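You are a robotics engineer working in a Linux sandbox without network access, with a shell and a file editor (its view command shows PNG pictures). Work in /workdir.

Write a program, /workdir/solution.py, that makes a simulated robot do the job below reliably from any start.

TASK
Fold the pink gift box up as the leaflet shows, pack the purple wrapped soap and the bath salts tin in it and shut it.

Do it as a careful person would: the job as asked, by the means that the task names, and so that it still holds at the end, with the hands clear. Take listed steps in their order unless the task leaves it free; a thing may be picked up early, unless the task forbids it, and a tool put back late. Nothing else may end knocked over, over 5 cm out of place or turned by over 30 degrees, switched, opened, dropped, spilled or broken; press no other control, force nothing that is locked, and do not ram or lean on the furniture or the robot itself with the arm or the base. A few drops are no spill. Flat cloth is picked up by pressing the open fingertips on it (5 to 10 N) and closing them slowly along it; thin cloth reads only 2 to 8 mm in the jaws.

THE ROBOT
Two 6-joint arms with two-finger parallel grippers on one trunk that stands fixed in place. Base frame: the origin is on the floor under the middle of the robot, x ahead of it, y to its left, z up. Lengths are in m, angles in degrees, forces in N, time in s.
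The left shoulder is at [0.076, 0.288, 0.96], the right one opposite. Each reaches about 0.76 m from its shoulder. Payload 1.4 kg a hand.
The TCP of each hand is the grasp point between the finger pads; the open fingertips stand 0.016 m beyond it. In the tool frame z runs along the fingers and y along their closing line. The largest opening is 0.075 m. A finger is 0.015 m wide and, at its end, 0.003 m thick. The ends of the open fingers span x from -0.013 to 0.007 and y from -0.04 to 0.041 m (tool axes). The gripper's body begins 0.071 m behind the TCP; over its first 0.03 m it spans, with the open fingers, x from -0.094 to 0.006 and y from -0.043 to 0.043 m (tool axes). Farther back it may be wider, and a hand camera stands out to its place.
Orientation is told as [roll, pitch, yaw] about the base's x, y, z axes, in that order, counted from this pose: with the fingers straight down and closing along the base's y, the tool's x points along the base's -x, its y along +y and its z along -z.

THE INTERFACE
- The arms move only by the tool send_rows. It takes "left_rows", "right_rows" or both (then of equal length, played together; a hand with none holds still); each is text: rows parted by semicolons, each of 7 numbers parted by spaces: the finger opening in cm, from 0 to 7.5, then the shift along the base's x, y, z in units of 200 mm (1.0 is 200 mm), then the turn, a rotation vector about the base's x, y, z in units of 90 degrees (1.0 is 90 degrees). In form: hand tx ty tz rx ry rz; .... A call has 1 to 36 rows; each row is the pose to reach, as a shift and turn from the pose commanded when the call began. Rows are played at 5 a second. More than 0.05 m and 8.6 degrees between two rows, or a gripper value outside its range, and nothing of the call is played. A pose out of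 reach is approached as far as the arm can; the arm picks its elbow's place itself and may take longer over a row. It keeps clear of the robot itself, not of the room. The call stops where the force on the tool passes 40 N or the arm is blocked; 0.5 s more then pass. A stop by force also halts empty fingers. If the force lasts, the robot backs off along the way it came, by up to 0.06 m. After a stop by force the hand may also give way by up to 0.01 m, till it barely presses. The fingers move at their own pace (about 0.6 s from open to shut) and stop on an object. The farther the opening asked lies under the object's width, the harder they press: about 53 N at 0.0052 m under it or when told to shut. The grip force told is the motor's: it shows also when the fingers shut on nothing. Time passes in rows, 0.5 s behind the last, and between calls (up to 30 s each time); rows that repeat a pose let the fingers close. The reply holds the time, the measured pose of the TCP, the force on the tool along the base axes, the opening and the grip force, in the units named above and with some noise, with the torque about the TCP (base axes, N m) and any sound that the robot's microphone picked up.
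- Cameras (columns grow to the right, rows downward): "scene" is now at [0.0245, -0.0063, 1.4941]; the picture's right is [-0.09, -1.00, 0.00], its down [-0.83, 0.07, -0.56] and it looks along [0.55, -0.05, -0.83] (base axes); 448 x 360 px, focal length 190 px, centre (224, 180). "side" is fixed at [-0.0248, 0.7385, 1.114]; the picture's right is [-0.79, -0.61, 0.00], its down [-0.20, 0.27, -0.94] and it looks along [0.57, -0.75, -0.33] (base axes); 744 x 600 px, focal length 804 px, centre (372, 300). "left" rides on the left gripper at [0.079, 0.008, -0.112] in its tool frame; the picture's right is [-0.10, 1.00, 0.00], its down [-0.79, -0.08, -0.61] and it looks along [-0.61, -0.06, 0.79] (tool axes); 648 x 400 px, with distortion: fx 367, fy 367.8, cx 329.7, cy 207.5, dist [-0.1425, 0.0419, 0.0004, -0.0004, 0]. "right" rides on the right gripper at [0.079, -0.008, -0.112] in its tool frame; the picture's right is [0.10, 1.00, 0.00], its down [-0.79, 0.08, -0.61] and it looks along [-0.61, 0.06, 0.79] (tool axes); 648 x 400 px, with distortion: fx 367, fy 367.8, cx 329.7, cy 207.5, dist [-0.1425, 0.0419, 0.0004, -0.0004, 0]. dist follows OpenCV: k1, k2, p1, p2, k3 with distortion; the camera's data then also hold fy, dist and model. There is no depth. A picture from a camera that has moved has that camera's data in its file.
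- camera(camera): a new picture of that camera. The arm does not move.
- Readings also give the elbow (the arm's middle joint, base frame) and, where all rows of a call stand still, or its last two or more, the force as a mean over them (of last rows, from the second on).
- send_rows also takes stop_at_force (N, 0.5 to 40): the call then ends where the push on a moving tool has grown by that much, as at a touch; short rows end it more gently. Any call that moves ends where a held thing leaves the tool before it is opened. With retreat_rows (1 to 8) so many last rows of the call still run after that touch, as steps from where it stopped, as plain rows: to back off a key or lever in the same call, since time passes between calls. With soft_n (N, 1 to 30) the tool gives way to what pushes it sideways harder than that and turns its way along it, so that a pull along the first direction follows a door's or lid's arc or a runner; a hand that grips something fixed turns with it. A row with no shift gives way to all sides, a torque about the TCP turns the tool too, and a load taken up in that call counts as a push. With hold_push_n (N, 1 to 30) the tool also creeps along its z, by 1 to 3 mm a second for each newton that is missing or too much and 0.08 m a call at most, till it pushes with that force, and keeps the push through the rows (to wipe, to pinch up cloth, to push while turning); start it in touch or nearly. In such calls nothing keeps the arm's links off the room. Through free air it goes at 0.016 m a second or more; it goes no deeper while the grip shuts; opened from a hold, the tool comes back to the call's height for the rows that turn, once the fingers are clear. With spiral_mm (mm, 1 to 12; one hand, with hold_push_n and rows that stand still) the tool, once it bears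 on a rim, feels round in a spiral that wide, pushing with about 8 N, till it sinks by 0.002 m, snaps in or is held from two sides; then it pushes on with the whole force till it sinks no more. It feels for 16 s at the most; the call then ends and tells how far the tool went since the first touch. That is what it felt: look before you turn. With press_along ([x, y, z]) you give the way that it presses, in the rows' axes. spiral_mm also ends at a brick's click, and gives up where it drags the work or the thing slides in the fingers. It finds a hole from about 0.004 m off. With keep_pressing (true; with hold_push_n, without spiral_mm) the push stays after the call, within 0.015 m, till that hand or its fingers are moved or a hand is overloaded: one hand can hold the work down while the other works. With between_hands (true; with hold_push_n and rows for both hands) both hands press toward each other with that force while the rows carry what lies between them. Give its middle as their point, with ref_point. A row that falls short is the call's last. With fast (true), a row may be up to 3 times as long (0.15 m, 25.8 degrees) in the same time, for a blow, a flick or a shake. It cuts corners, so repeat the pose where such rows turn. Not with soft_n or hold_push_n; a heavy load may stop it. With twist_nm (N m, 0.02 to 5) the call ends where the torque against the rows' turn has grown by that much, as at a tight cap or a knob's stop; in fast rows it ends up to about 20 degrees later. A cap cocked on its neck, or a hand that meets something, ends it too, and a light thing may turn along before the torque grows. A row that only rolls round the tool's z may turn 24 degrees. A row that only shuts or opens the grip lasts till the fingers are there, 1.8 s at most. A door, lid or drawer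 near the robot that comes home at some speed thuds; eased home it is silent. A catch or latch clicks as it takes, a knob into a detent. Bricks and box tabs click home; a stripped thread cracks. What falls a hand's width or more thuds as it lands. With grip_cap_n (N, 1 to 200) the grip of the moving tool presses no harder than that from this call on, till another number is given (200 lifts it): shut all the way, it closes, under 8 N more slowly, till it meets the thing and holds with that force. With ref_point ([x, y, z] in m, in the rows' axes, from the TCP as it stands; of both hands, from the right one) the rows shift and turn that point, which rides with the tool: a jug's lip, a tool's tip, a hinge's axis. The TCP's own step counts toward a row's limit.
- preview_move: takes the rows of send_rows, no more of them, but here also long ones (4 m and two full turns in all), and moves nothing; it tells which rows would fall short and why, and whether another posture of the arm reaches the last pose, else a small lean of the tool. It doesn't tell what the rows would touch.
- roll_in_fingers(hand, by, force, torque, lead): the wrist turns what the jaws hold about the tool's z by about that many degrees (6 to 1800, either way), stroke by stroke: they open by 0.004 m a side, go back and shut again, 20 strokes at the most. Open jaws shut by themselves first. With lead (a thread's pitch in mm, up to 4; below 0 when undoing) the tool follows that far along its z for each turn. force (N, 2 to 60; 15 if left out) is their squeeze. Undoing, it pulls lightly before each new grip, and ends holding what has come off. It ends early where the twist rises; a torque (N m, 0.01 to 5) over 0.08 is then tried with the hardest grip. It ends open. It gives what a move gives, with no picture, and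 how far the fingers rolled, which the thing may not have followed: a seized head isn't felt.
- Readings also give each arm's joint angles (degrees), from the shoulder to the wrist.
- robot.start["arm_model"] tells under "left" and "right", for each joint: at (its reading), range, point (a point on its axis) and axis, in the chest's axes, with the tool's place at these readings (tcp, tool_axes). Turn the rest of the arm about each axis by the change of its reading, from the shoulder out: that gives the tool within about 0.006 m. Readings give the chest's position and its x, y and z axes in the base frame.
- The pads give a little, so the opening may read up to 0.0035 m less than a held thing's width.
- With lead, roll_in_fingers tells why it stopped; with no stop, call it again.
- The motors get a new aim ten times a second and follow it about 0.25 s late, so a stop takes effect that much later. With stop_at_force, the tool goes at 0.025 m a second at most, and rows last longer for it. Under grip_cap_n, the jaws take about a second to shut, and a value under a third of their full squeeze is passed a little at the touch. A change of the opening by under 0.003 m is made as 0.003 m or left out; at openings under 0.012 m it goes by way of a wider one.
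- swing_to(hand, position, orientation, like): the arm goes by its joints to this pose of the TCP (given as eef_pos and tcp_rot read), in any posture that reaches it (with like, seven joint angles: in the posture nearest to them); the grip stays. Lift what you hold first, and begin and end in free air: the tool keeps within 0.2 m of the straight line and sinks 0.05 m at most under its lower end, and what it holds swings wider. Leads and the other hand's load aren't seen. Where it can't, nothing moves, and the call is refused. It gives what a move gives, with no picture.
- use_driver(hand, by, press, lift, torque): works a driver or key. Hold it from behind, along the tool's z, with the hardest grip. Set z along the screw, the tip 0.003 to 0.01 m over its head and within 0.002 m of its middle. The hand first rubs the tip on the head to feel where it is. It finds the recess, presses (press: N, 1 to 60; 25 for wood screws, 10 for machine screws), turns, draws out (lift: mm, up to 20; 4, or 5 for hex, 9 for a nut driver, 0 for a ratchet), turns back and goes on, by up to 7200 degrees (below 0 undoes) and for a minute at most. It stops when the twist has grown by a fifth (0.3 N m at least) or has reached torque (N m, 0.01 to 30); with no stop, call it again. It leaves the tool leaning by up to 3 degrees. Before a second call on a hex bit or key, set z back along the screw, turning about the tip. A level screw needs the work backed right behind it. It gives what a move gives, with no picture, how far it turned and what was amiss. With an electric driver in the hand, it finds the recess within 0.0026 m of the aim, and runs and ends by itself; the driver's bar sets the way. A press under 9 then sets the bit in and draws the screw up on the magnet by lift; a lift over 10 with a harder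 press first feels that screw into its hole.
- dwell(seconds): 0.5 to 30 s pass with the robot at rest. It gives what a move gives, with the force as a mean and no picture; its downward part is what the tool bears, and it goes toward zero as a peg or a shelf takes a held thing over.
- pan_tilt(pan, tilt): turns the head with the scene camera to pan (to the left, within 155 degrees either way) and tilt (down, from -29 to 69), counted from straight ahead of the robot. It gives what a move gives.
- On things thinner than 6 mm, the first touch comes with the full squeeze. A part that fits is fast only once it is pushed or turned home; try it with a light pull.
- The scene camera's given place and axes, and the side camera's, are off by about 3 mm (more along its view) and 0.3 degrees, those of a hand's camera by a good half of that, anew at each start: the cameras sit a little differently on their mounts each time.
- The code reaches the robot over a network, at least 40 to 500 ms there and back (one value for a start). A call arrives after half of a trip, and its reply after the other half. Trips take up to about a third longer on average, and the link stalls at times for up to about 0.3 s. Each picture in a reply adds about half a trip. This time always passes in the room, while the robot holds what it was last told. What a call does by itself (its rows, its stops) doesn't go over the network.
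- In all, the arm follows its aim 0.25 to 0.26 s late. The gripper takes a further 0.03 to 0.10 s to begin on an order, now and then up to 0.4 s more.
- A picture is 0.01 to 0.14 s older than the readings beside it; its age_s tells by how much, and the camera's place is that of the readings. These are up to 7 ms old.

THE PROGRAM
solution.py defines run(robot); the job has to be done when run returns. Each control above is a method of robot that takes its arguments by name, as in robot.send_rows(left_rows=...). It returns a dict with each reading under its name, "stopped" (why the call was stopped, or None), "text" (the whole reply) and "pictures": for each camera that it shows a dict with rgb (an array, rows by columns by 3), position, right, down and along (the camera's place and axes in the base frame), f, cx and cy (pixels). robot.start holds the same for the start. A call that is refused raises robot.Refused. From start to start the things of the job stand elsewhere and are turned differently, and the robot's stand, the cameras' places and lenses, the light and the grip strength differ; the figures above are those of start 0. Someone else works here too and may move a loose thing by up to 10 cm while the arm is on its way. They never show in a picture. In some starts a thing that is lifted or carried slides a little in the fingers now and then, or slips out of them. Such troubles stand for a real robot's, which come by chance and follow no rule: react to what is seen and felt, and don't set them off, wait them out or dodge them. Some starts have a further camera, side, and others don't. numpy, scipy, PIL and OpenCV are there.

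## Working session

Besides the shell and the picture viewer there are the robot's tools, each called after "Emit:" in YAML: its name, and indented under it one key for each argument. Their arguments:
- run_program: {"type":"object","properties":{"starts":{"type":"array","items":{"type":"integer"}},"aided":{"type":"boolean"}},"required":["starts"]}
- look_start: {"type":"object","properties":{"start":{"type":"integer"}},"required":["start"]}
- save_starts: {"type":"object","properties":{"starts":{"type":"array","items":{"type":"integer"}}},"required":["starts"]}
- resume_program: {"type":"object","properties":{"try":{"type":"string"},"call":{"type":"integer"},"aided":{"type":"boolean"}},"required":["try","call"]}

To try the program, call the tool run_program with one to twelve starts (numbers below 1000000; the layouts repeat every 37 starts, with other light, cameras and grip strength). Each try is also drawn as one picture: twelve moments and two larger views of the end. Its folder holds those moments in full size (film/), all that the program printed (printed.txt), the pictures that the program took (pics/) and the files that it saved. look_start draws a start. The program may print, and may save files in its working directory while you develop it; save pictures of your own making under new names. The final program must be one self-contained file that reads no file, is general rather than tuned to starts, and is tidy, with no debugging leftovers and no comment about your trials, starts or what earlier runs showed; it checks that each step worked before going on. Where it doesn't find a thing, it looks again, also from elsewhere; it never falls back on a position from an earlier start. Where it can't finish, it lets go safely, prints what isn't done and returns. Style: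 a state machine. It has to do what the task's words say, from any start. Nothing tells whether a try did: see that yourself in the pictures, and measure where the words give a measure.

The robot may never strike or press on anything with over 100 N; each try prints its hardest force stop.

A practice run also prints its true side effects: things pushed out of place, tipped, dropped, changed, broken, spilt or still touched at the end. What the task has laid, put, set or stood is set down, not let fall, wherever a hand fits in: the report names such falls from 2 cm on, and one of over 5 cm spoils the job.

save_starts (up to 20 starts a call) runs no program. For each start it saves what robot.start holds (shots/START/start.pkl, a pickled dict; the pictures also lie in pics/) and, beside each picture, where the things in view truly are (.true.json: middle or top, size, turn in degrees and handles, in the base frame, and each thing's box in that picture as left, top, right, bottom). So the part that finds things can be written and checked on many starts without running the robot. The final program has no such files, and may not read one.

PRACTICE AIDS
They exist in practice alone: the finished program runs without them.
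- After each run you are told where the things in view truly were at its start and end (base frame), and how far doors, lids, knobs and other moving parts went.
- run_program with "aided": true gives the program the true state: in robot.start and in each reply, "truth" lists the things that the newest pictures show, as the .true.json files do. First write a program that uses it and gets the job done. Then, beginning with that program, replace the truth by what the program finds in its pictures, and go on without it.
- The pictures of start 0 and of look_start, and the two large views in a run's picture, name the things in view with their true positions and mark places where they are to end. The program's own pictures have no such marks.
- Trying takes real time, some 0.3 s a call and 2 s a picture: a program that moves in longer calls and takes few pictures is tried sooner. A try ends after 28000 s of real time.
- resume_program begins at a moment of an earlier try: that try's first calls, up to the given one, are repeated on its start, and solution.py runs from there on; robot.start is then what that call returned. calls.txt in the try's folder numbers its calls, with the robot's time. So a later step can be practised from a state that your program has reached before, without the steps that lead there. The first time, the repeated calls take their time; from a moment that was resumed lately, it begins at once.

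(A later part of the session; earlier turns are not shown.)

```bash
cd /workdir; cat src/80_job.py src/60_bench.py
```

```text
# ---------------------------------------------------------------- the state machine

class Job:
    """Each state is a method that returns the next state."""

    def __init__(self, robot):
        self.bench = Bench(Rig(robot))
        self.tries, self.before, self.met = collections.Counter(), {}, set()
        self.skills, self.skill, self.picks, self.leg = [], None, None, None
        self.legs = self.setbacks = self.surveys = 0

    def run(self):
        state = self.start
        while state:
            try:
                state = state()
            except (Setback, ArithmeticError, LookupError, ValueError, cv2.error) as setback:
                state = self.after(setback, state)

    def after(self, setback, state):
        """The state to go on with when another has failed."""
        print(f'Setback: {setback}')
        self.setbacks += 1
        if state == self.give_up:
            return None
        if self.setbacks > 40:
            return self.give_up
        return self.survey if state in (self.start, self.survey, self.look, self.recover) else self.recover

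    def start(self):
        for arm in self.bench.arms.values():
            arm.swing(HOME[arm.hand])
        return self.survey

    def survey(self):
        bench = self.bench
        self.surveys += 1
        if self.surveys > 8:
            return self.give_up
        if bench.planner:
            bench.clear_hands()
        bench.survey((4, -12, 18)[(self.surveys - 1) % 3])
        if not any(arm.calibrated for arm in bench.arms.values()):
            bench.calibrate(bench.arms['left' if bench.box.place[1, 3] > 0 else 'right'])
        return self.look

    def look(self):
        self.bench.look()
        if self.bench.hunted:
            self.bench.find(self.bench.hunted)
        return self.choose

    def stalled(self, name):
        """Whether the last try at a fold added nothing."""
        before = self.before.get(f'fold the {name}')
        return before and self.bench.box.angle[name] < before.angle[name] + 2

    def folded(self, name, good, fair, least, patience):
        """Whether a fold will do. It should rest at good. Fair is enough once it has stalled, and least when tries are spent."""
        spent = name in self.met or self.tries[f'fold the {name}'] >= patience
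        if self.bench.box.angle[name] >= (least if spent else fair if self.stalled(name) else good):
            self.met.add(name)
            return True
        return False

    def open_steps(self):
        """The skills that would further the first step of the leaflet that is not done."""
        bench, angle = self.bench, self.bench.box.angle
        if not bench.locked():
            if angle['front wall'] >= 80:
                return [LockFront()]
            return ([Stroke(name) for name in SIDES if not self.folded(name, 75, 66, 55, 8)]
                    or [Ear(name, 112) for name in FRONT_EARS if not self.folded(name, 52, 46, 38, 2)]
                    + [Ear(name, 156) for name in BACK_EARS if not self.folded(name, 83, 75, 62, 2)]
                    or [RollFront()])
        on_lid = ([Stroke(name) for name in WINGS if not self.folded(name, 87, 83, 80, 9)]
                  or [Stroke(name) for name in ['flap'] if not self.folded(name, 50, 45, 40, 8)])
        loose = [gift for gift in bench.gifts if gift.spot is None]
        if on_lid and len(loose) == len(bench.gifts):
            return on_lid if angle['base'] > 25 else [RaiseBack()]
        if angle['base'] > 10:
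            return [SetDown()]
        for gift in loose:
            if gift.place is None:
                bench.find(gift)
        if loose:
            packs = [Pack(gift) for gift in loose]
            return [pack for pack in packs if any(o.cost < 0.9 for o in pack.takes(bench))][:1] or [Pull(loose[0])]
        return [] if angle['back wall'] > 80 and angle['lid'] > 82 else [Shut()]

    def rate(self, skill):
        """A skill's plans, what they cost where the box now is, and what its earlier tries add to that."""
        plans = skill.plans(self.bench)
        bests = [self.bench.planner.best(roles) for roles in plans]
        return SimpleNamespace(skill=skill, plans=plans, picks=bests[0][1], wear=0.15 * self.tries[skill.label],
                               cost=sum(min(cost, most) for (cost, _), most in zip(bests, DEAREST)))

    def choose(self):
        """Picks the next skill, keeping to the one in hand while it gets on, and has the box moved if that helps."""
        bench = self.bench
        self.skills = self.open_steps()
        if not self.skills:
            return self.finish
        skills = [skill for skill in self.skills if self.tries[skill.label] < skill.PATIENCE]
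        if not skills:
            return self.give_up
        if self.skill and (self.legs or not self.stalled(getattr(self.skill, 'name', None))):
            skills = [skill for skill in skills if skill.label == self.skill.label] or skills
        wishes = [self.rate(skill) for skill in skills]
        best = min(wishes, key=lambda wish: wish.cost + wish.wear)
        self.skill, self.picks = best.skill, best.picks
        if best.cost > 0.5 * sum(map(len, best.plans)) and self.legs < (2 if self.picks else 6):
            wish, self.leg = bench.planner.station(bench.box, wishes, Carry.grips(bench.box), min(best.cost, 6) + best.wear - 0.1)
            if wish:
                self.skill = wish.skill
                return self.carry
        if not self.picks:
            self.tries[self.skill.label] += 1
            raise Setback(f'no way to {self.skill.label}')
        return self.work

    def prepare(self, arms):
        """Calibrates the arms that are new to the work and parks the idle one. Tells whether the plan still holds."""
        new = [arm for arm in arms if not arm.calibrated]
        for arm in new:
            self.bench.calibrate(arm)
        self.bench.park(*(arm for arm in self.bench.arms.values() if arm is not arms[-1]))
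        return not new

    def carry(self):
        if not self.prepare([self.leg.arm]):
            return self.choose
        self.legs += 1
        Carry().do(self.bench, self.leg)
        return self.look

    def work(self):
        if not self.prepare([o.arm for o in self.picks]):
            return self.choose
        self.legs = 0
        self.tries[self.skill.label] += 1
        self.before[self.skill.label] = self.bench.box
        self.skill.do(self.bench, *self.picks)
        return self.look

    def recover(self):
        self.bench.release()
        return self.look

    def finish(self):
        self.bench.clear_hands()
        self.bench.rig.wait(20)
        self.bench.look()
        if self.open_steps():
            return self.choose
        self.bench.clear_hands()
        print('The box is folded, packed and shut.')

    def give_up(self):
        print('Not done:', ', '.join(skill.label for skill in self.skills) or 'finding the box', 'and all that follows.')
        self.bench.release()
        self.bench.clear_hands()


def run(robot):
    Job(robot).run()
# ---------------------------------------------------------------- keeping track of the box

WOBBLE = 0.002, 0.5
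RANGES = {name: (-6, 120) for name in PANELS}


def convincing(fit):
    return fit.count > 50 and fit.share > 0.6 and not fit.missed


class Bench:
    """The workplace: the arms, the furniture, the box as it was last seen, and the looking that keeps them known."""

    def __init__(self, rig):
        self.rig, self.arms, self.planner = rig, rig.arms, None
        self.box, self.gifts = Box(np.eye(4)), gifts()
        # Hinges that rest on the table or are locked, and the ranges of those that were moved since the last look.
        self.fixed, self.unsure, self.guesses = dict(self.box.angle), {}, []
        self.pressed, self.hunted, self.latest = 0, None, self.arms['left']
        self.random = np.random.default_rng(0)

    def survey(self, pan):
        """Finds the furniture and the box with the head's camera."""
        self.rig.call('pan_tilt', pan=pan, tilt=57)
        view = self.rig.picture()
        table, sure_of_table = find_table(view)
        leaflet, sure_of_leaflet = find_leaflet(view, table)
        view.hide(leaflet_corners(leaflet), 1)
        tray, sure_of_tray = find_tray(view, table)
        angle, states = self.box.angle, [self.box, *self.guesses[:2]]
        if angle['base'] + angle['back wall'] > 20:
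            states.insert(1, self.box.bent({'base': angle['back wall'], 'back wall': angle['base']}))
        fit, state = max(((find_box(view, state, table), state) for state in states), key=lambda pair: pair[0].score)
        if min(sure_of_table, sure_of_leaflet, sure_of_tray) > 0.4:
            self.planner = Planner(self.rig, table, leaflet, tray)
            self.planner.things.update({gift.name: gift.block(gift.place) for gift in self.gifts if gift.place is not None and gift.spot is None})
        if not self.planner or fit.count < 40 or fit.share < 0.4:
            raise Setback('the table, the leaflet, the tray or the box is not to be seen')
        self.guesses = [other for other in states + self.guesses[2:12] if other is not state]
        self.adopt(state.at(fit.box.place))

    def adopt(self, box):
        """Takes this for the state of the box. Of its base and its back wall, one lies on the table."""
        down, up = sorted(('base', 'back wall'), key=box.angle.get)
        self.fixed[down] = 0
        if box.angle[up] > 12:
            self.fixed.pop(up, None)
        self.box = box.bent(self.fixed)

    def boxes(self):
        """The states of the box that a hand must keep clear of."""
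        return [self.box, *(guess.at(self.box.place) for guess in self.guesses[:1])]

    def travel(self, arm, pose, opening=None):
        """Takes an arm through free air to a pose. The fingers move only there, lest they catch the card."""
        arm.chain, arm.contact, self.latest = arm.calibrated or arm.chain, TIP, arm
        opening = arm.opening if opening is None else opening
        path = self.planner.path(arm, pose, max(opening, arm.width()), self.boxes())
        keys = [Key(pose, push=NONE) for pose in arm.chain.poses(path)]
        if arm.load is not None:
            return arm.go(*keys, step=0.02, carrying=True)
        if abs(opening - arm.opening) > 0.001:
            keys += [Key(opening=opening)] * 3
        arm.go(*keys, step=0.04, turn_step=7.5, grip_cap_n=200)
        if opening < 0.001 and arm.width() > 0.0015:
            arm.withdraw()
            raise Setback('the fingers have caught on something')
        if (arm.adrift or np.linalg.norm(arm.miss()) > 0.015) and self.planner.free_room(arm, arm.goal[None], opening, self.boxes())[0] > 0.8:
            arm.swing(pose)

    def park(self, *arms):
        for arm in arms:
            if steps_in(gap(arm.aim(), HOME[arm.hand]), 0.03, 10) > 1:
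                self.travel(arm, HOME[arm.hand])

    def release(self):
        """Sets down what a hand carries, and backs both hands away from the card, the one that holds it last."""
        for arm in (self.latest, self.other(self.latest)):
            with contextlib.suppress(Setback):
                if arm.load is not None and arm.width() > 0.03:
                    arm.go(raised(arm.aim(), TABLE + 0.006 - apply(arm.aim(), arm.load.grid())[:, 2].min()), step=0.005, stop_at_force=8)
            arm.load = None
            if self.planner and (arm.push.any() or self.planner.free_room(arm, arm.joints()[None], arm.width(), self.boxes())[0] < 1):
                arm.withdraw()

    def clear_hands(self):
        for arm in self.arms.values():
            with contextlib.suppress(Setback):
                self.park(arm)

    def locked(self):
        """Whether the front wall stands and both its tabs have clicked, or it has borne pressing thrice. It then holds the sides too."""
        if self.box.angle['front wall'] < 80:
            self.rig.clicks = self.pressed = 0
        if self.rig.clicks + self.pressed < 3 or not self.pressed:
            return False
        self.fixed.update(zip(FRONT, (89.5, 86, 93)), **dict.fromkeys(FRONT_EARS, 90), **dict.fromkeys(SIDES, 89))
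        self.box = self.box.bent(self.fixed)
        return True

    def holds(self, gift):
        x, y, _ = np.abs(apply(inv(self.box.place), gift.place[:3, 3]))
        return x < 0.06 and y < 0.045

    def find(self, gift):
        """Looks for a gift, each time from where the likeliest of the places not yet seen show best."""
        def near(place, spread):
            return np.exp(-np.sum((spots - place[:3, 3])[:, :2] ** 2, 1) / (2 * spread ** 2)) * (0.03 / spread) ** 2

        things, self.hunted = self.planner.things, gift
        things.pop(gift.name, None)
        spots = apply(self.planner.edge, patch(np.arange(0.02, 0.48, 0.025), np.arange(-0.6, 0.6, 0.025))) + 0.023 * EZ
        odds = near(things['tray'].pose, 0.045) + 0.2 * near(things['tray'].pose, 0.12) + 0.1 * near(self.box.place, 0.15) + 0.001
        if gift.place is not None:
            odds += 5 * near(gift.place, 0.015) + near(gift.place, 0.06) + near(self.box.place, 0.04)
        gift.place = gift.spot = None
        for _ in range(16):
            spot, likely = spots[odds.argmax()], np.argsort(-odds)[:60]
            plans = [view for arm in self.arms.values() if arm.calibrated for view in self.viewpoints(arm, spot, 0.2, 0.34, 20)]
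            if not plans:
                odds *= 1 - 0.4 * near(shift(spot), 0.03)
                continue
            view = self.take(max(plans, key=lambda view: 3 * np.average(self.shows(view, spots[likely]), weights=odds[likely])
                                 - 0.12 * view.distance))
            odds *= 1 - 0.9 * self.shows(view, spots)
            found = gift.find([view], spot, 0.25)
            if found is not None and gift.place is None and self.shows(view, found[None, :3, 3])[0] < 0.5:
                gift.place, odds = found, odds + 5 * odds.max() * near(found, 0.015)
            elif found is not None:
                gift.place, self.hunted = found, None
                if self.holds(gift):
                    gift.spot = apply(inv(self.box.place), found[:3, 3])
                else:
                    things[gift.name] = gift.block(found)
                return
        gift.place = None
        raise Setback(f'the {gift.name} is not to be seen')

    def shows(self, view, spots):
        """How well a view would show a gift at each of these spots: from 0 to 1."""
        pixels, depth = view.project(spots[:, None] + ring(0.04, 10))
        unhidden = self.box.cast(view.pose[:3, 3], view.rays(pixels.reshape(-1, 2)))[0].reshape(depth.shape) * depth < 1
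        rays = view.pose[:3, 3] - spots
        steep = np.clip(0.3 + rays[:, 2] / np.linalg.norm(rays, axis=1), 0, 1)
        return np.mean(view.read(view.clear, pixels) * unhidden * (depth > 0.05), 1) ** 3 * steep

    def other(self, arm):
        return self.arms[OTHER[arm.hand]]

    def hinges(self, free=3.0):
        """How far each hinge may be from the angle that it is believed to have."""
        return {name: 8.0 if name in self.unsure else 0.7 if name in self.fixed else free for name in PANELS}

    def expect(self, angles, *guesses, low=-30, high=30):
        """Notes the angles that hinges should have after a step, and others that they may have if it failed."""
        for name, angle in angles.items():
            self.fixed.pop(name, None)
            self.unsure[name] = max(min(angle + low, self.box.angle[name] - 6), -6), angle + high
        self.box, self.guesses = self.box.bent(angles), [self.box.bent(guess) for guess in guesses]

    def doubt(self, names):
        """Has the next look measure anew the hinges that carry these panels, unless they are fixed."""
        carriers = [name for name in PANELS if family(name) & set(names) and name not in self.fixed]
        self.expect({name: self.box.angle[name] for name in carriers})

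    def approach(self, arm, pose, opening):
        """Brings a hand near the card, makes sure that the card is still there, and corrects the arm by what it sees."""
        self.travel(arm, pose, opening)
        self.glance(arm)

    def glance(self, arm):
        """An arm that twice running fails to see the box where it should is calibrated anew."""
        view = arm.picture()
        fit = refine([view], self.box, 0.0015, self.hinges(1.5), WOBBLE)
        if fit.share < 0.65:
            wider = refine([view], self.box, 0.0015, self.hinges(1.5), (0.01, 1.5), (40, 28, 18, 10, 5, 3))
            fit = wider if wider.share > 0.65 and wider.count > 30 else fit
        arm.misses = arm.misses + 1 if fit.expected > 40 and fit.share < 0.45 else 0
        if arm.misses:
            if arm.misses % 2 == 0:
                arm.calibrated = None
            self.doubt(fit.missed)
            raise Setback('the box is not as it was')
        arm.chain = arm.chain.adjusted(0, fit.views[0].pose @ inv(view.pose))
        self.box = fit.box.bent(self.fixed)

    def viewpoints(self, arm, target, near=0.17, far=0.32, count=40):
        """Postures in free air from which the arm's camera sees a point, and the views from them."""
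        draw, n = self.random.uniform, 30 * count
        lean = np.radians(draw(0, 45, n)) * way(draw(0, 360, n))
        R = (Rotation.from_rotvec(np.c_[lean.real, lean.imag, np.zeros(n)]) * Rotation.from_rotvec(draw(0, 2 * np.pi, (n, 1)) * EZ)).as_matrix() @ DOWN
        spot = apply(arm.lens, np.c_[draw(-0.35, 0.35, n), draw(-0.35, -0.05, n), np.ones(n)] * draw(near, far, (n, 1)))
        poses = np.tile(np.eye(4), (n, 1, 1))
        poses[:, :3, :3], poses[:, :3, 3] = R, target - np.einsum('nij,nj->ni', R, spot)
        joints, ease = arm.chain.ease(poses)
        joints = joints[(ease > 0.5) & (poses[:, 2, 3] > TABLE + 0.09)][:3 * count]
        if len(joints):
            joints = joints[self.planner.free_room(arm, joints, 0.075, self.boxes()) > 1.2][:count]
        return [self.view_from(arm, posture) for posture in joints]

    @staticmethod
    def view_from(arm, joints):
        view = copy.copy(arm.sight)
        view.arm, view.joints, view.pose = arm, joints, arm.chain.poses(joints)[0] @ arm.lens
        view.distance = np.abs(joints - arm.goal) @ [1, 1, 1, 0.5, 0.5, 0.3]
        return view

    def take(self, plan):
        """Takes the picture that a planned view stands for."""
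        if plan.distance > 0.01:
            self.travel(plan.arm, plan.arm.chain.poses(plan.joints)[0], 0.0)
        return plan.arm.picture()

    def calibrate(self, arm):
        """Fits the offsets of an arm's joints, its place and its camera's mount to pictures of the box."""
        self.park(self.other(arm))
        seen, tried, values = [], [], np.zeros(18)
        for _ in range(14):
            target = self.box.rim[self.random.integers(len(RIM.point))] * 0.4 + self.box.rim.mean(0) * 0.6
            plans = self.viewpoints(arm, target, *((0.17, 0.32) if seen else (0.27, 0.38)))
            if not plans:
                continue
            plan = max(plans, key=lambda view: min(len(view.edges(self.box, 3).depth), 45 if seen else 999) / 30 - 0.15 * view.distance
                       + min((np.linalg.norm((view.joints - joints) * [2, 2, 2, 1, 1, 0.5]) for joints in tried), default=0))
            tried.append(plan.joints)
            fit = self.register(self.take(plan), 0.03 if len(seen) > 1 else 0.07)
            if fit.count > 50 and fit.share > 0.65:
                seen.append(fit)
                values, misfits = fit_arm(arm, seen, values, self.box.place[:3, 3])
                if np.sum(misfits < 3) >= 8:
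                    arm.calibrated = arm.chain
                    return
        arm.chain, arm.lens = arm.nominal, arm.mount
        raise Setback(f'the {arm.hand} arm could not be calibrated')

    def register(self, view, reach):
        """Fits the pose of a view that may be far off to the box."""
        found = copy.copy(view)
        found.pose = self.box.place @ inv(relocate([view], self.box, reach, 12).place) @ view.pose
        fits = [refine([start], self.box, 1e-5, self.hinges(1.0), (0.02, 4), (30, 20, 12, 8, 5, 3)) for start in (view, found)]
        return max(fits, key=lambda fit: fit.score)

    def look(self):
        """Takes pictures, each from where it tells the most, till the box is known again."""
        arms, views, known = [arm for arm in self.arms.values() if arm.calibrated], [], 0
        for arm in arms:
            arm.chain = arm.calibrated
        wanted = np.r_[0.001, 0.001, 0.007, np.radians([1.5 if name in self.unsure else 4 for name in PANELS])]
        prior = np.diag(spreads(0.02, self.hinges(), WOBBLE)[:OWN] ** -2.0)
        for attempt in range(6):
            moved = np.isin(RIM.panel, [PANELS.index(name) for name in self.unsure or PANELS])
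            plans = [self.view_from(arm, arm.goal) for arm in arms if not views]
            plans += [view for arm in arms for view in self.viewpoints(arm, self.box.rim[moved].mean(0) * 0.6 + self.box.rim.mean(0) * 0.4, count=20)]
            if not plans:
                continue
            gains = [foreseen(view, self.box, WOBBLE) for view in plans]
            doubts = [np.sqrt(np.diag(np.linalg.inv(prior + known + gain))) for gain, _ in gains]
            worth = [np.log(min(count, 130) + 1) - np.log(np.maximum(doubt / wanted, 1)).sum() - 0.12 * view.distance - 0.3 * (view.distance > 0.01)
                     for view, doubt, (_, count) in zip(plans, doubts, gains)]
            views = views[-3:] + [self.take(plans[np.argmax(worth)])]
            known = known * 0.7 + gains[np.argmax(worth)][0]
            fit = self.explain(views)
            if fit.count > 50 and fit.share > 0.6:
                surprises = {name: RANGES[name] for name in set(PANELS) - {*self.unsure, *self.fixed, 'base'}
                             if abs(fit.box.angle[name] - self.box.angle[name]) > 12}
                self.unsure.update(surprises)
                self.adopt(fit.box)
                settled = not surprises and all(fit.doubt[name] < 2.5 for name in self.unsure)
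                if (convincing(fit) or attempt > 2) and (settled or attempt > 1):
                    self.unsure, self.guesses = {}, []
                    return
        raise Setback('the box is lost')

    def explain(self, views):
        """The state of the box that agrees best with the views."""
        def polished(box, slide=0.005):
            return refine(views, box, slide, self.hinges(), WOBBLE)

        def scanned(fit, ranges):
            box = fit.box
            for name in PANELS:
                if name in ranges:
                    box = scan(fit.views, box, name, *ranges[name])
            return max(fit, polished(box), key=lambda fit: fit.score)

        best, moving = polished(self.box), set().union(*map(family, self.unsure)) if len(self.unsure) < 3 else ()
        guesses = sorted(self.guesses, key=lambda guess: -sum(view.agreement(guess.at(best.box.place)) for view in best.views))
        for reach, swing in ((0, 0), (0.03, 12), (0.13, 45)):
            for box in [self.box, *(guess.at(self.box.place) for guess in guesses[:3])]:
                fit = scanned(polished(relocate(views, box, reach, swing, skip=moving) if reach else box), self.unsure)
                best = max(best, fit, key=lambda fit: fit.score)
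            if best.missed and best.share > 0.5:
                best = scanned(best, {name: RANGES[name] for name in best.missed if name not in ('base', 'wall top', *self.fixed)})
            if convincing(best):
                break
        return best


def fit_arm(arm, fits, values, centre):
    """Sets the arm's calibration by the fitted poses of its views; gives the values and each view's misfit."""
    def use(x):
        arm.chain = arm.nominal.adjusted(x[:6], shift(x[12:15]) @ about(centre, x[15:]))
        arm.lens = frame(turn(x[9:12]), x[6:9]) @ arm.mount

    def misfits(x):
        use(x)
        return np.einsum('nij,nj->ni', weights, [gap(fit.views[0].pose, pose) for fit, pose in zip(fits, arm.chain.poses(joints) @ arm.lens)])

    joints, prior = np.array([fit.views[0].joints for fit in fits]), np.repeat([0.05, 0.05, 0.002, 0.005, 0.012, 0.015], 3)
    unmodelled = np.diag(np.repeat([0.0008, 0.003], 3) ** 2)
    weights = np.array([np.linalg.inv(np.linalg.cholesky(fit.covariance[OWN:, OWN:] + unmodelled)) for fit in fits])
    values = least_squares(lambda x: np.r_[misfits(x).ravel(), x / prior], values, loss='soft_l1', f_scale=2, x_scale=prior).x
    return values, np.sqrt(np.mean(misfits(values) ** 2, 1))
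```

```bash
cd /workdir; cat src/40_motion.py src/20_card.py src/35_room.py
```

```text
# ---------------------------------------------------------------- moving the arms

HOME = {hand: frame(DOWN, (0.30, y, 0.95)) for hand, y in zip(HANDS, (0.42, -0.42))}

# A point of a move: the tool's pose, the opening (m) and the force (N) to push with. None keeps what was.
Key = collections.namedtuple('Key', 'pose opening push', defaults=(None, None, None))


def camera_pose(picture):
    return frame(square([picture['right'], picture['down'], picture['along']]), picture['position'])


def backed(pose, distance):
    return pose @ shift(-EZ * distance)


def raised(pose, height):
    return shift(EZ * height) @ pose


def tip_gap(A, B):
    return gap(A @ shift(TIP), B @ shift(TIP))


def steps_in(change, step, turn_step):
    return max(np.linalg.norm(change[:3]) / step, np.degrees(np.linalg.norm(change[3:])) / turn_step)


def between(a, b, t):
    """The key that lies at t on the fingertips' straight way from a to b."""
    d = tip_gap(b.pose, a.pose) * t
    return Key(shift(d[:3]) @ about(apply(a.pose, TIP), d[3:]) @ a.pose, b.opening, a.push + (b.push - a.push) * t)


class Arm:
    """One arm: its calibration, and what it has been told."""

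    def __init__(self, rig, hand):
        start = rig.reading
        self.rig, self.hand = rig, hand
        self.nominal = self.chain = Chain(start['arm_model'][hand], np.array(start['chest position']))
        self.calibrated, self.misses = None, 0
        self.mount = self.lens = inv(self.read()) @ camera_pose(start['pictures'][hand])
        self.sight = View(start['pictures'][hand], self.mount)
        self.hide(self.sight, 0.04, np.eye(4))
        # In the tool frame: the point that pushes, and the block that the hand carries.
        self.contact, self.load = TIP, None
        # The pose that the robot was last told, and whether that is known only roughly.
        self.commanded, self.adrift = self.read(), True
        self.stop()

    def stop(self):
        """Takes the place where the arm is for its aim."""
        self.goal, self.opening, self.push, self.lag = self.joints(), min(self.width(), 0.075), NONE, np.zeros(6)

    def read(self):
        return frame(from_rpy(self.rig.reading[self.hand + '_tcp_rot']), self.rig.reading[self.hand + '_eef_pos'])

    def width(self):
        return max(self.rig.reading[self.hand + '_grip_width'], 0)

    def grip(self):
        return self.rig.reading[self.hand + '_grip_force']

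    def joints(self):
        return self.nominal.solve([self.read()])[0][0]

    def pose(self):
        return self.chain.poses(self.joints())[0]

    def aim(self):
        return self.chain.poses(self.goal)[0]

    def miss(self):
        """From where the point of contact is to where it should be."""
        return apply(self.aim(), self.contact) - apply(self.pose(), self.contact)

    def go(self, *keys, **options):
        self.rig.move({self: keys}, **options)

    def swing(self, pose):
        """Goes to a pose in free air, after which the robot's command is known exactly."""
        joints = self.chain.solve([pose])[0][0]
        target = self.nominal.poses(joints)[0]
        self.rig.call('swing_to', hand=self.hand, position=target[:3, 3].tolist(),
                      orientation=to_rpy(target[:3, :3]).tolist(), like=np.insert(np.degrees(joints), 2, 0).tolist())
        self.commanded, self.goal, self.lag, self.adrift = target, joints, np.zeros(6), False

    def withdraw(self):
        """Opens the fingers a little, and backs them out and up as far as the arm can follow."""
        out, opening = self.nominal.way_out(self.read(), 0.05), min(self.width() + 0.015, 0.075)
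        here, out, up = (Key(pose, opening, NONE) for pose in (self.read(), out, self.nominal.way_out(raised(out, 0.04), 0)))
        keys = [here] * 4 + [between(a, b, t) for a, b in ((here, out), (out, up)) for t in np.linspace(0.2, 1, 5)]
        with contextlib.suppress(Setback):
            self.rig.play({self: keys}, False, {'grip_cap_n': 200})
        self.stop()

    def settle(self, tries=2, within=0.0008):
        """Leans each joint against its friction till the tool is at its aim."""
        for _ in range(tries):
            if np.linalg.norm(self.miss()) < within:
                break
            joints = self.joints()
            error, lead = self.goal - joints, self.nominal.solve([self.commanded])[0][0] - joints
            size = np.where(error * lead > 0, np.clip(np.abs(lead), 0.6 * LAG, 2 * LAG), 0.8 * LAG)
            self.lag = np.where(np.abs(error) > np.radians(0.04), np.sign(error) * size, 0.5 * lead)
            self.go(Key())

    def lead(self, joints, key):
        """By how much the joints must be sent on to push as a key says, or as hard as the robot lets them."""
        (lead,), (far,) = self.chain.yields(joints, key.push, self.contact)
        return lead * min(1, MOST_LEAD / far)

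    def commands(self, keys):
        """What to tell the robot so that the tool passes these keys and pushes as they say."""
        path, short = self.chain.solve([key.pose for key in keys])
        beyond = np.abs(np.clip(path, self.chain.low, self.chain.high) - path)
        if short.max() > 0.015 or beyond.max() > 0.2 or np.abs(np.diff(np.r_[[self.goal], path], axis=0)).max() > 0.7:
            raise Setback(f'the {self.hand} arm cannot follow')
        leads = []
        for joints, key in zip(path, keys):
            change = joints - self.goal
            self.lag = np.where(np.abs(change) > 1e-4, np.clip(self.lag + 3 * change, -LAG, LAG), self.lag)
            self.goal, self.opening, self.push = joints, key.opening, key.push
            leads.append(self.lag + (self.lead(joints, key) if key.push.any() else 0))
        poses = self.nominal.poses(np.clip(path + leads, self.chain.low + 0.03, self.chain.high - 0.03))
        return [Key(pose, key.opening, NONE) for pose, key in zip(poses, keys)]

    def hide(self, view, opening, tool):
        for part in hand_parts(round(opening, 3))[:3]:
            view.hide(apply(tool, part))

    def hide_whole(self, view):
        joints = self.joints()
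        for part in hand_parts(round(self.width(), 3)):
            view.hide(apply(self.pose(), part), 8)
        places = [apply(T[0], p) for T, p in zip(self.chain.links(joints), self.chain.point)]
        ball = np.r_[np.eye(3), -np.eye(3)] * 0.05
        for a, b in zip(places[1:], places[2:]):
            view.hide(np.r_[a + ball, b + ball], 2)

    def picture(self):
        picture = self.rig.call('camera', camera=self.hand)['pictures'][self.hand]
        joints = self.nominal.solve([camera_pose(picture) @ inv(self.mount)])[0][0]
        tool = self.chain.poses(joints)[0]
        view = View(picture, tool @ self.lens)
        view.joints = joints
        self.hide(view, self.width(), tool)
        view.hide(SHELF.grid(12))
        self.rig.arms[OTHER[self.hand]].hide_whole(view)
        return view


class Rig:
    """The robot, with its newest readings and a count of the clicks that it has heard."""

    def __init__(self, robot):
        self.robot, self.reading, self.clicks = robot, robot.start, 0
        self.arms = {hand: Arm(self, hand) for hand in HANDS}

    def call(self, name, **arguments):
        try:
            reply = getattr(self.robot, name)(**arguments)
        except self.robot.Refused as refusal:
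            raise Setback(f'{name} was refused: {refusal}') from None
        if 'left_eef_pos' in reply:
            self.reading = reply
        self.clicks += ' '.join(re.findall('heard:.*', reply['text'])).count('click')
        return reply

    def wait(self, seconds):
        self.call('dwell', seconds=seconds)

    def picture(self):
        picture = self.call('camera', camera='scene')['pictures']['scene']
        view = View(picture, camera_pose(picture))
        for arm in self.arms.values():
            arm.hide_whole(view)
        return view

    def move(self, keys, step=0.03, turn_step=6.0, hold=0, carrying=False, **options):
        """Takes one or both arms through their keys, in rows of at most step (m) and turn_step (degrees)."""
        now = {arm: Key(arm.aim(), arm.opening, arm.push) for arm in keys}
        paths = {arm: [] for arm in keys}
        for stage in zip(*keys.values()):
            stage = [key if isinstance(key, Key) else Key(key) for key in stage]
            then = {arm: Key(*(old if new is None else new for old, new in zip(now[arm], key)))
                    for arm, key in zip(keys, stage)}
            count = int(max(max(steps_in(tip_gap(then[arm].pose, now[arm].pose), step, turn_step),
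                                np.linalg.norm(then[arm].push - now[arm].push) / 3) for arm in keys)) + 1
            for arm in keys:
                paths[arm] += [between(now[arm], then[arm], (i + 1) / count) for i in range(count)]
            now = then
        try:
            self.play({arm: arm.commands(path + path[-1:] * hold) for arm, path in paths.items()}, carrying, options)
        except Setback:
            for arm in keys:
                arm.stop()
            raise

    def play(self, commands, carrying, options):
        queue = collections.deque(zip(*commands.values()))
        while queue:
            rows, last = [], [Key(arm.commanded, None, NONE) for arm in commands]
            while queue and len(rows) < 36:
                if max(steps_in(gap(b.pose, a.pose), 0.049, 8.5) for a, b in zip(last, queue[0])) > 1:
                    queue.appendleft([between(a, b, 0.5) for a, b in zip(last, queue[0])])
                else:
                    last = queue.popleft()
                    rows.append(last)
            text = {}
            for arm, column in zip(commands, zip(*rows)):
                numbers = [(np.clip(key.opening * 100, 0, 7.5), *gap(key.pose, arm.commanded) / np.repeat([0.2, np.pi / 2], 3))
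                           for key in column]
                text[arm.hand + '_rows'] = '; '.join(' '.join(f'{x:.5f}' for x in row) for row in numbers)
            reply = self.call('send_rows', **text, **options)
            stopped = reply['stopped']
            for arm, key in zip(commands, last):
                arm.commanded = key.pose
                arm.adrift |= 'out of reach' in reply['text']
            if stopped:
                self.resume(commands)
                if carrying or 'left the tool' not in stopped:
                    raise Setback(stopped.split(';')[0])
                queue.extendleft(rows[max(int(re.search(r'row (\d+)', stopped)[1]) - 1, 0):][::-1])

    def resume(self, moving):
        """A stop makes both arms forget their commands. One that was only holding is given its own back."""
        holding = {arm: [Key(arm.commanded, arm.opening, NONE)] * 2 for arm in self.arms.values() if arm not in moving and arm.push.any()}
        for arm in self.arms.values():
            arm.commanded, arm.adrift = arm.read(), True
        if holding:
            self.play(holding, False, {})
# ---------------------------------------------------------------- the card

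def mirrored(points):
    return [(-x, y) for x, y in reversed(points)]


def both_halves(points):
    return points + mirrored(points)


def layout():
    """Per panel: parent, a point of its crease, the way out from there and its outline, in the flat blank.

    The origin is the middle of the base; the lid lies toward +y. The base and the back wall both turn
    on their common crease, which always rests on the table.
    """
    panels = {
        'base': (None, (0, 71.5), (0, -1), both_halves([(81.5, -71.5), (81.5, 71.5)])),
        'front wall': ('base', (0, -71.5), (0, -1), both_halves([(81.5, -122.6), (81.5, -71.5)])),
        'wall top': ('front wall', (0, -122.6), (0, -1), both_halves([(78, -129.3), (78.5, -122.6)])),
        'inner wall': ('wall top', (0, -129.3), (0, -1), both_halves([(76, -178.5), (78, -129.3)])),
        'back wall': (None, (0, 71.5), (0, 1), both_halves([(81, 71.5), (81, 122.7)])),
        'lid': ('back wall', (0, 122.7), (0, 1), both_halves([(77.1, 122.7), (77.1, 255.6)])),
        'flap': ('lid', (0, 255.6), (0, 1), both_halves([(72, 255.6), (61, 298)]))}
    for name, sign in (('right', 1), ('left', -1)):
        own, side = list if sign > 0 else mirrored, name + ' side'
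        panels[side] = ('base', (81.5 * sign, 0), (sign, 0),
                        own([(81.5, -68.2), (132.7, -68.2), (132.7, 68.2), (81.5, 68.2)]))
        panels[name + ' front ear'] = (side, (107.8 * sign, -68.2), (0, -1), own(
            [(84.3, -68.2), (84.3, -126.5), (121, -126.5), (131.3, -106.5), (131.3, -68.2)]))
        panels[name + ' back ear'] = (side, (107.8 * sign, 68.2), (0, 1), own(
            [(131.3, 68.2), (131.3, 106), (121, 126.5), (84.3, 126.5), (84.3, 68.2)]))
        panels[name + ' wing'] = ('lid', (77.1 * sign, 205), (sign, 0), own(
            [(77.1, 128.5), (86, 131), (100, 144), (120.5, 176), (120.5, 233), (77.1, 248)]))
    return panels


LAYOUT = layout()
PANELS = list(LAYOUT)
SIDES = ('left side', 'right side')
FRONT_EARS = ('left front ear', 'right front ear')
BACK_EARS = ('left back ear', 'right back ear')
FRONT = ('front wall', 'wall top', 'inner wall')
WINGS = ('left wing', 'right wing')
HALF_CARD = 1.5


def parent(name):
    return LAYOUT[name][0]


def opposite(side):
    return SIDES[1 - SIDES.index(side)]


def family(name):
    """A panel and all that hang on it."""
    return {name}.union(*(family(k) for k in PANELS if parent(k) == name))


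def crease(name):
    """Frame of a crease in the flat blank: x outward, y along the crease, z up."""
    _, point, out, _ = LAYOUT[name]
    out = np.r_[out, 0.0]
    return frame(np.array([out, np.cross(EZ, out), EZ]).T, np.r_[point, 0] * MM)


def bend(degrees):
    return frame(turn(-EY * np.radians(degrees)))


CREASES = {name: crease(name) for name in PANELS}
CARRIES = np.array([[k in family(j) for j in PANELS] for k in PANELS])


def card_shape():
    """Points along the panels' rims, and the planes that bound each panel as a solid."""
    rim = SimpleNamespace(point=[], out=[], panel=[], length=[])
    planes, is_cut = np.zeros((len(PANELS), 8, 4)), np.zeros((len(PANELS), 8), bool)
    for k, name in enumerate(PANELS):
        corners = np.c_[LAYOUT[name][3], np.zeros(len(LAYOUT[name][3]))] * MM
        creases = [inv(CREASES[j]) for j in PANELS if j == name or parent(j) == name]
        planes[k], planes[k, 1] = (0, 0, 1, HALF_CARD * MM), (0, 0, -1, HALF_CARD * MM)
        for i, (a, b) in enumerate(zip(corners, np.roll(corners, -1, 0))):
            length, out = np.linalg.norm(b - a), np.cross(unit(b - a), EZ)
            planes[k, 2 + i] = np.r_[out, out @ a]
            is_cut[k, 2 + i] = all(np.abs(apply(C, [a, b])[:, 0]).max() > 0.1 * MM for C in creases)
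            count = max(1, round(length / 0.007))
            for t in (np.arange(count) + 0.5) / count:
                for values, value in zip(vars(rim).values(), (a + (b - a) * t, out, k, length / count)):
                    values.append(value)
    return SimpleNamespace(**{k: np.array(v) for k, v in vars(rim).items()}), planes, is_cut


RIM, PLANES, IS_CUT = card_shape()


class Box:
    """Where the card lies on the table, and the angles of its hinges."""

    def __init__(self, place, angle=None):
        self.place, self.angle = place, angle or dict.fromkeys(PANELS, 0.0)

    def at(self, place):
        return Box(place, self.angle)

    def bent(self, angles):
        return Box(self.place, {**self.angle, **angles})

    def frames(self):
        """Per panel, the pose that takes the flat blank's points to where they are."""
        frames = {None: self.place}
        for name, C in CREASES.items():
            frames[name] = frames[parent(name)] @ C @ bend(self.angle[name]) @ inv(C)
        return frames

    def stack(self):
        return np.array([self.frames[name] for name in PANELS])

    def rim(self):
        T = self.stack[RIM.panel]
        return np.einsum('nij,nj->ni', T[:, :3, :3], RIM.point) + T[:, :3, 3]

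    def hinge(self, name):
        return self.frames[parent(name)] @ CREASES[name]

    def point(self, x, y, z, name=None):
        return apply(self.frames[name], np.array([x, y, z]) * MM)

    def behind(self, name, x, y, off=0):
        """Middle of the shut fingertips when they stand off mm from a panel's outer face."""
        return self.point(x, y, -4.5 - off, name)

    def block(self, name):
        outline = np.array(LAYOUT[name][3])
        return Block(self.frames[name], np.r_[outline.min(0), -HALF_CARD] * MM, np.r_[outline.max(0), HALF_CARD] * MM)

    def cast(self, eye, rays):
        """Per ray: the inverse of its length to the card (0 for a miss), and whether it meets a pink face."""
        normals = np.einsum('kij,kpj->kpi', self.stack[:, :3, :3], PLANES[..., :3])
        height = PLANES[..., 3] + np.einsum('kpi,ki->kp', normals, self.stack[:, :3, 3] - eye)
        slopes = (normals / (height + 1e-9)[..., None]).astype(np.float32)
        rays = np.ascontiguousarray(rays.T, np.float32)
        near, pink = np.zeros(rays.shape[1], np.float32), np.zeros(rays.shape[1], bool)
        for slope, facing, cut in zip(slopes, height < 0, IS_CUT):
            s = slope @ rays
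            enter = s[facing].min(0, initial=1e3)
            hit = (enter > s[~facing].max(0, initial=0)) & (enter > near)
            near[hit] = enter[hit]
            pink[hit] = s[facing & cut][:, hit].min(0, initial=2e3) > enter[hit]
        return near, pink


# ---------------------------------------------------------------- finding the furniture, the box and the gifts

LEAFLET = SimpleNamespace(width=0.425, height=0.26, back=0.15)
TRAY = np.array([0.19, 0.14])


def patch(xs, ys):
    return np.array([(x, y, 0.0) for x in xs for y in ys])


def template(*parts):
    """Points and weights from pairs of points and their weight in all."""
    return np.vstack([p for p, _ in parts]), np.concatenate([np.full(len(p), w / len(p)) for p, w in parts])


def find_table(view):
    """Frame of the table's near edge, where the dark floor ends."""
    along = np.linspace(-0.45, 0.45, 40)
    image = np.clip((view.colours(1.0)[0] - 135) / 50, -1, 1) * view.clear
    parts = template((patch((0.006, 0.02, 0.04), along), 1), (patch((-0.006, -0.02, -0.04), along), -1))
    return search([view], [image], *parts, lying(0.3, 0, 0, TABLE), (0.2, 0), 12, turn_step=3)


def find_leaflet(view, table):
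    """Frame of the leaflet's foot: paper beyond it, wood before and beside it."""
    half = LEAFLET.width / 2
    sheet = patch((0.03, 0.1, 0.25, 0.5), np.linspace(0.008 - half, half - 0.008, 14))
    beside = patch((0.03, 0.1, 0.25, 0.4), (-half - 0.01, -half - 0.025, half + 0.01, half + 0.025))
    sheet, beside = (p[:, :1] * [LEAFLET.back, 0, LEAFLET.height] + p * EY for p in (sheet, beside))
    parts = template((sheet, -1), (beside, 0.4), (patch((-0.008, -0.022), np.linspace(-half, half, 16)), 0.6))
    r, g, b = view.colours(1.0)
    wood = np.clip(((r + g) / 2 - b - 48) / 15, -1, 1) * view.clear
    return search([view], [wood], *parts, table @ shift((0.4, 0, 0)), (0.14, 0.35), 24, 0.015)


def outline(size, beyond, count=8):
    x, y = np.asarray(size) / 2 + beyond
    return np.r_[patch((-x, x), np.linspace(-y, y, count)), patch(np.linspace(-x, x, count), (-y, y))]


def find_tray(view, table):
    """Frame of the tray: a dark rectangle on the bright table."""
    red = view.colours(1.0)[0]
    bright = np.median(view.read(red, view.project(apply(table, patch(np.linspace(0.03, 0.3, 8), np.linspace(-0.4, 0.4, 20))))[0]))
    parts = template((outline(TRAY, -0.008), -1), (outline(TRAY, 0.009), 1))
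    image = np.clip((red / bright - 0.72) / 0.12, -1, 1) * view.clear
    return search([view], [image], *parts, table @ shift((0.2, -0.05, 0)), (0.16, 0.45), 90, 0.015, 10)


def leaflet_corners(leaflet):
    return apply(leaflet, [(t * LEAFLET.back, y * LEAFLET.width / 2, t * LEAFLET.height) for t in (0, 1) for y in (-1, 1)])


def find_box(view, box, table):
    """Fits the box, folded as it is, to the scene camera's view of the whole table."""
    starts = [relocate([view], box.at(lying(table[0, 3] + 0.15, 0.1, yaw)), (0.2, 0.42), 45, (0.02, 9)) for yaw in range(0, 360, 90)]
    fits = [refine([view], start, 0.01, dict.fromkeys(PANELS, 0.1), (1e-5, 1e-3), (4, 3, 2)) for start in starts]
    return max(fits, key=lambda fit: fit.score)


def ring(radius, count=16):
    return np.array([(p.real, p.imag, 0) for p in radius * way(np.arange(count) * 360 / count)])


class Gift:
    """A thing to pack. tint tells its colour from all others, and marks is the pattern of that colour on its top."""

    def __init__(self, name, size, force, tint, marks):
        self.name, self.size, self.force, self.tint, self.marks = name, np.array(size), force, tint, marks
        self.round = size[0] == size[1]
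        # Its place on the table, or where it lies in the box's frame once it is packed.
        self.place = self.spot = None

    def find(self, views, near, reach):
        """The frame of its top, if the views show it."""
        images = [np.clip(self.tint(*view.colours(1.2)), -1, 1) * view.clear for view in views]
        near = lying(*near[:2], 0, TABLE + 0.003 + self.size[2])
        place, score = search(views, images, *self.marks, near, reach, 0 if self.round else 90, 0.008, 10)
        return place if score > 0.45 else None

    def block(self, place):
        return Block(place, -self.size * [0.5, 0.5, 1], self.size * [0.5, 0.5, 0])


def gifts():
    soap = np.array([0.084, 0.052])
    return [Gift('purple wrapped soap', (*soap, 0.02), 15, lambda r, g, b: (np.minimum(b - g, 2 * (b - r) + 15) - 22) / 10,
                 template((outline(soap, -0.003), 1), (outline(soap, 0.022), -0.3), (outline(soap, -0.017), -0.3))),
            Gift('bath salts tin', (0.056, 0.056, 0.021), 40, lambda r, g, b: (g - r - 13) / 8,
                 template((ring(0.023), 1), (ring(0.017), 0.3), (ring(0.031), -1)))]
```

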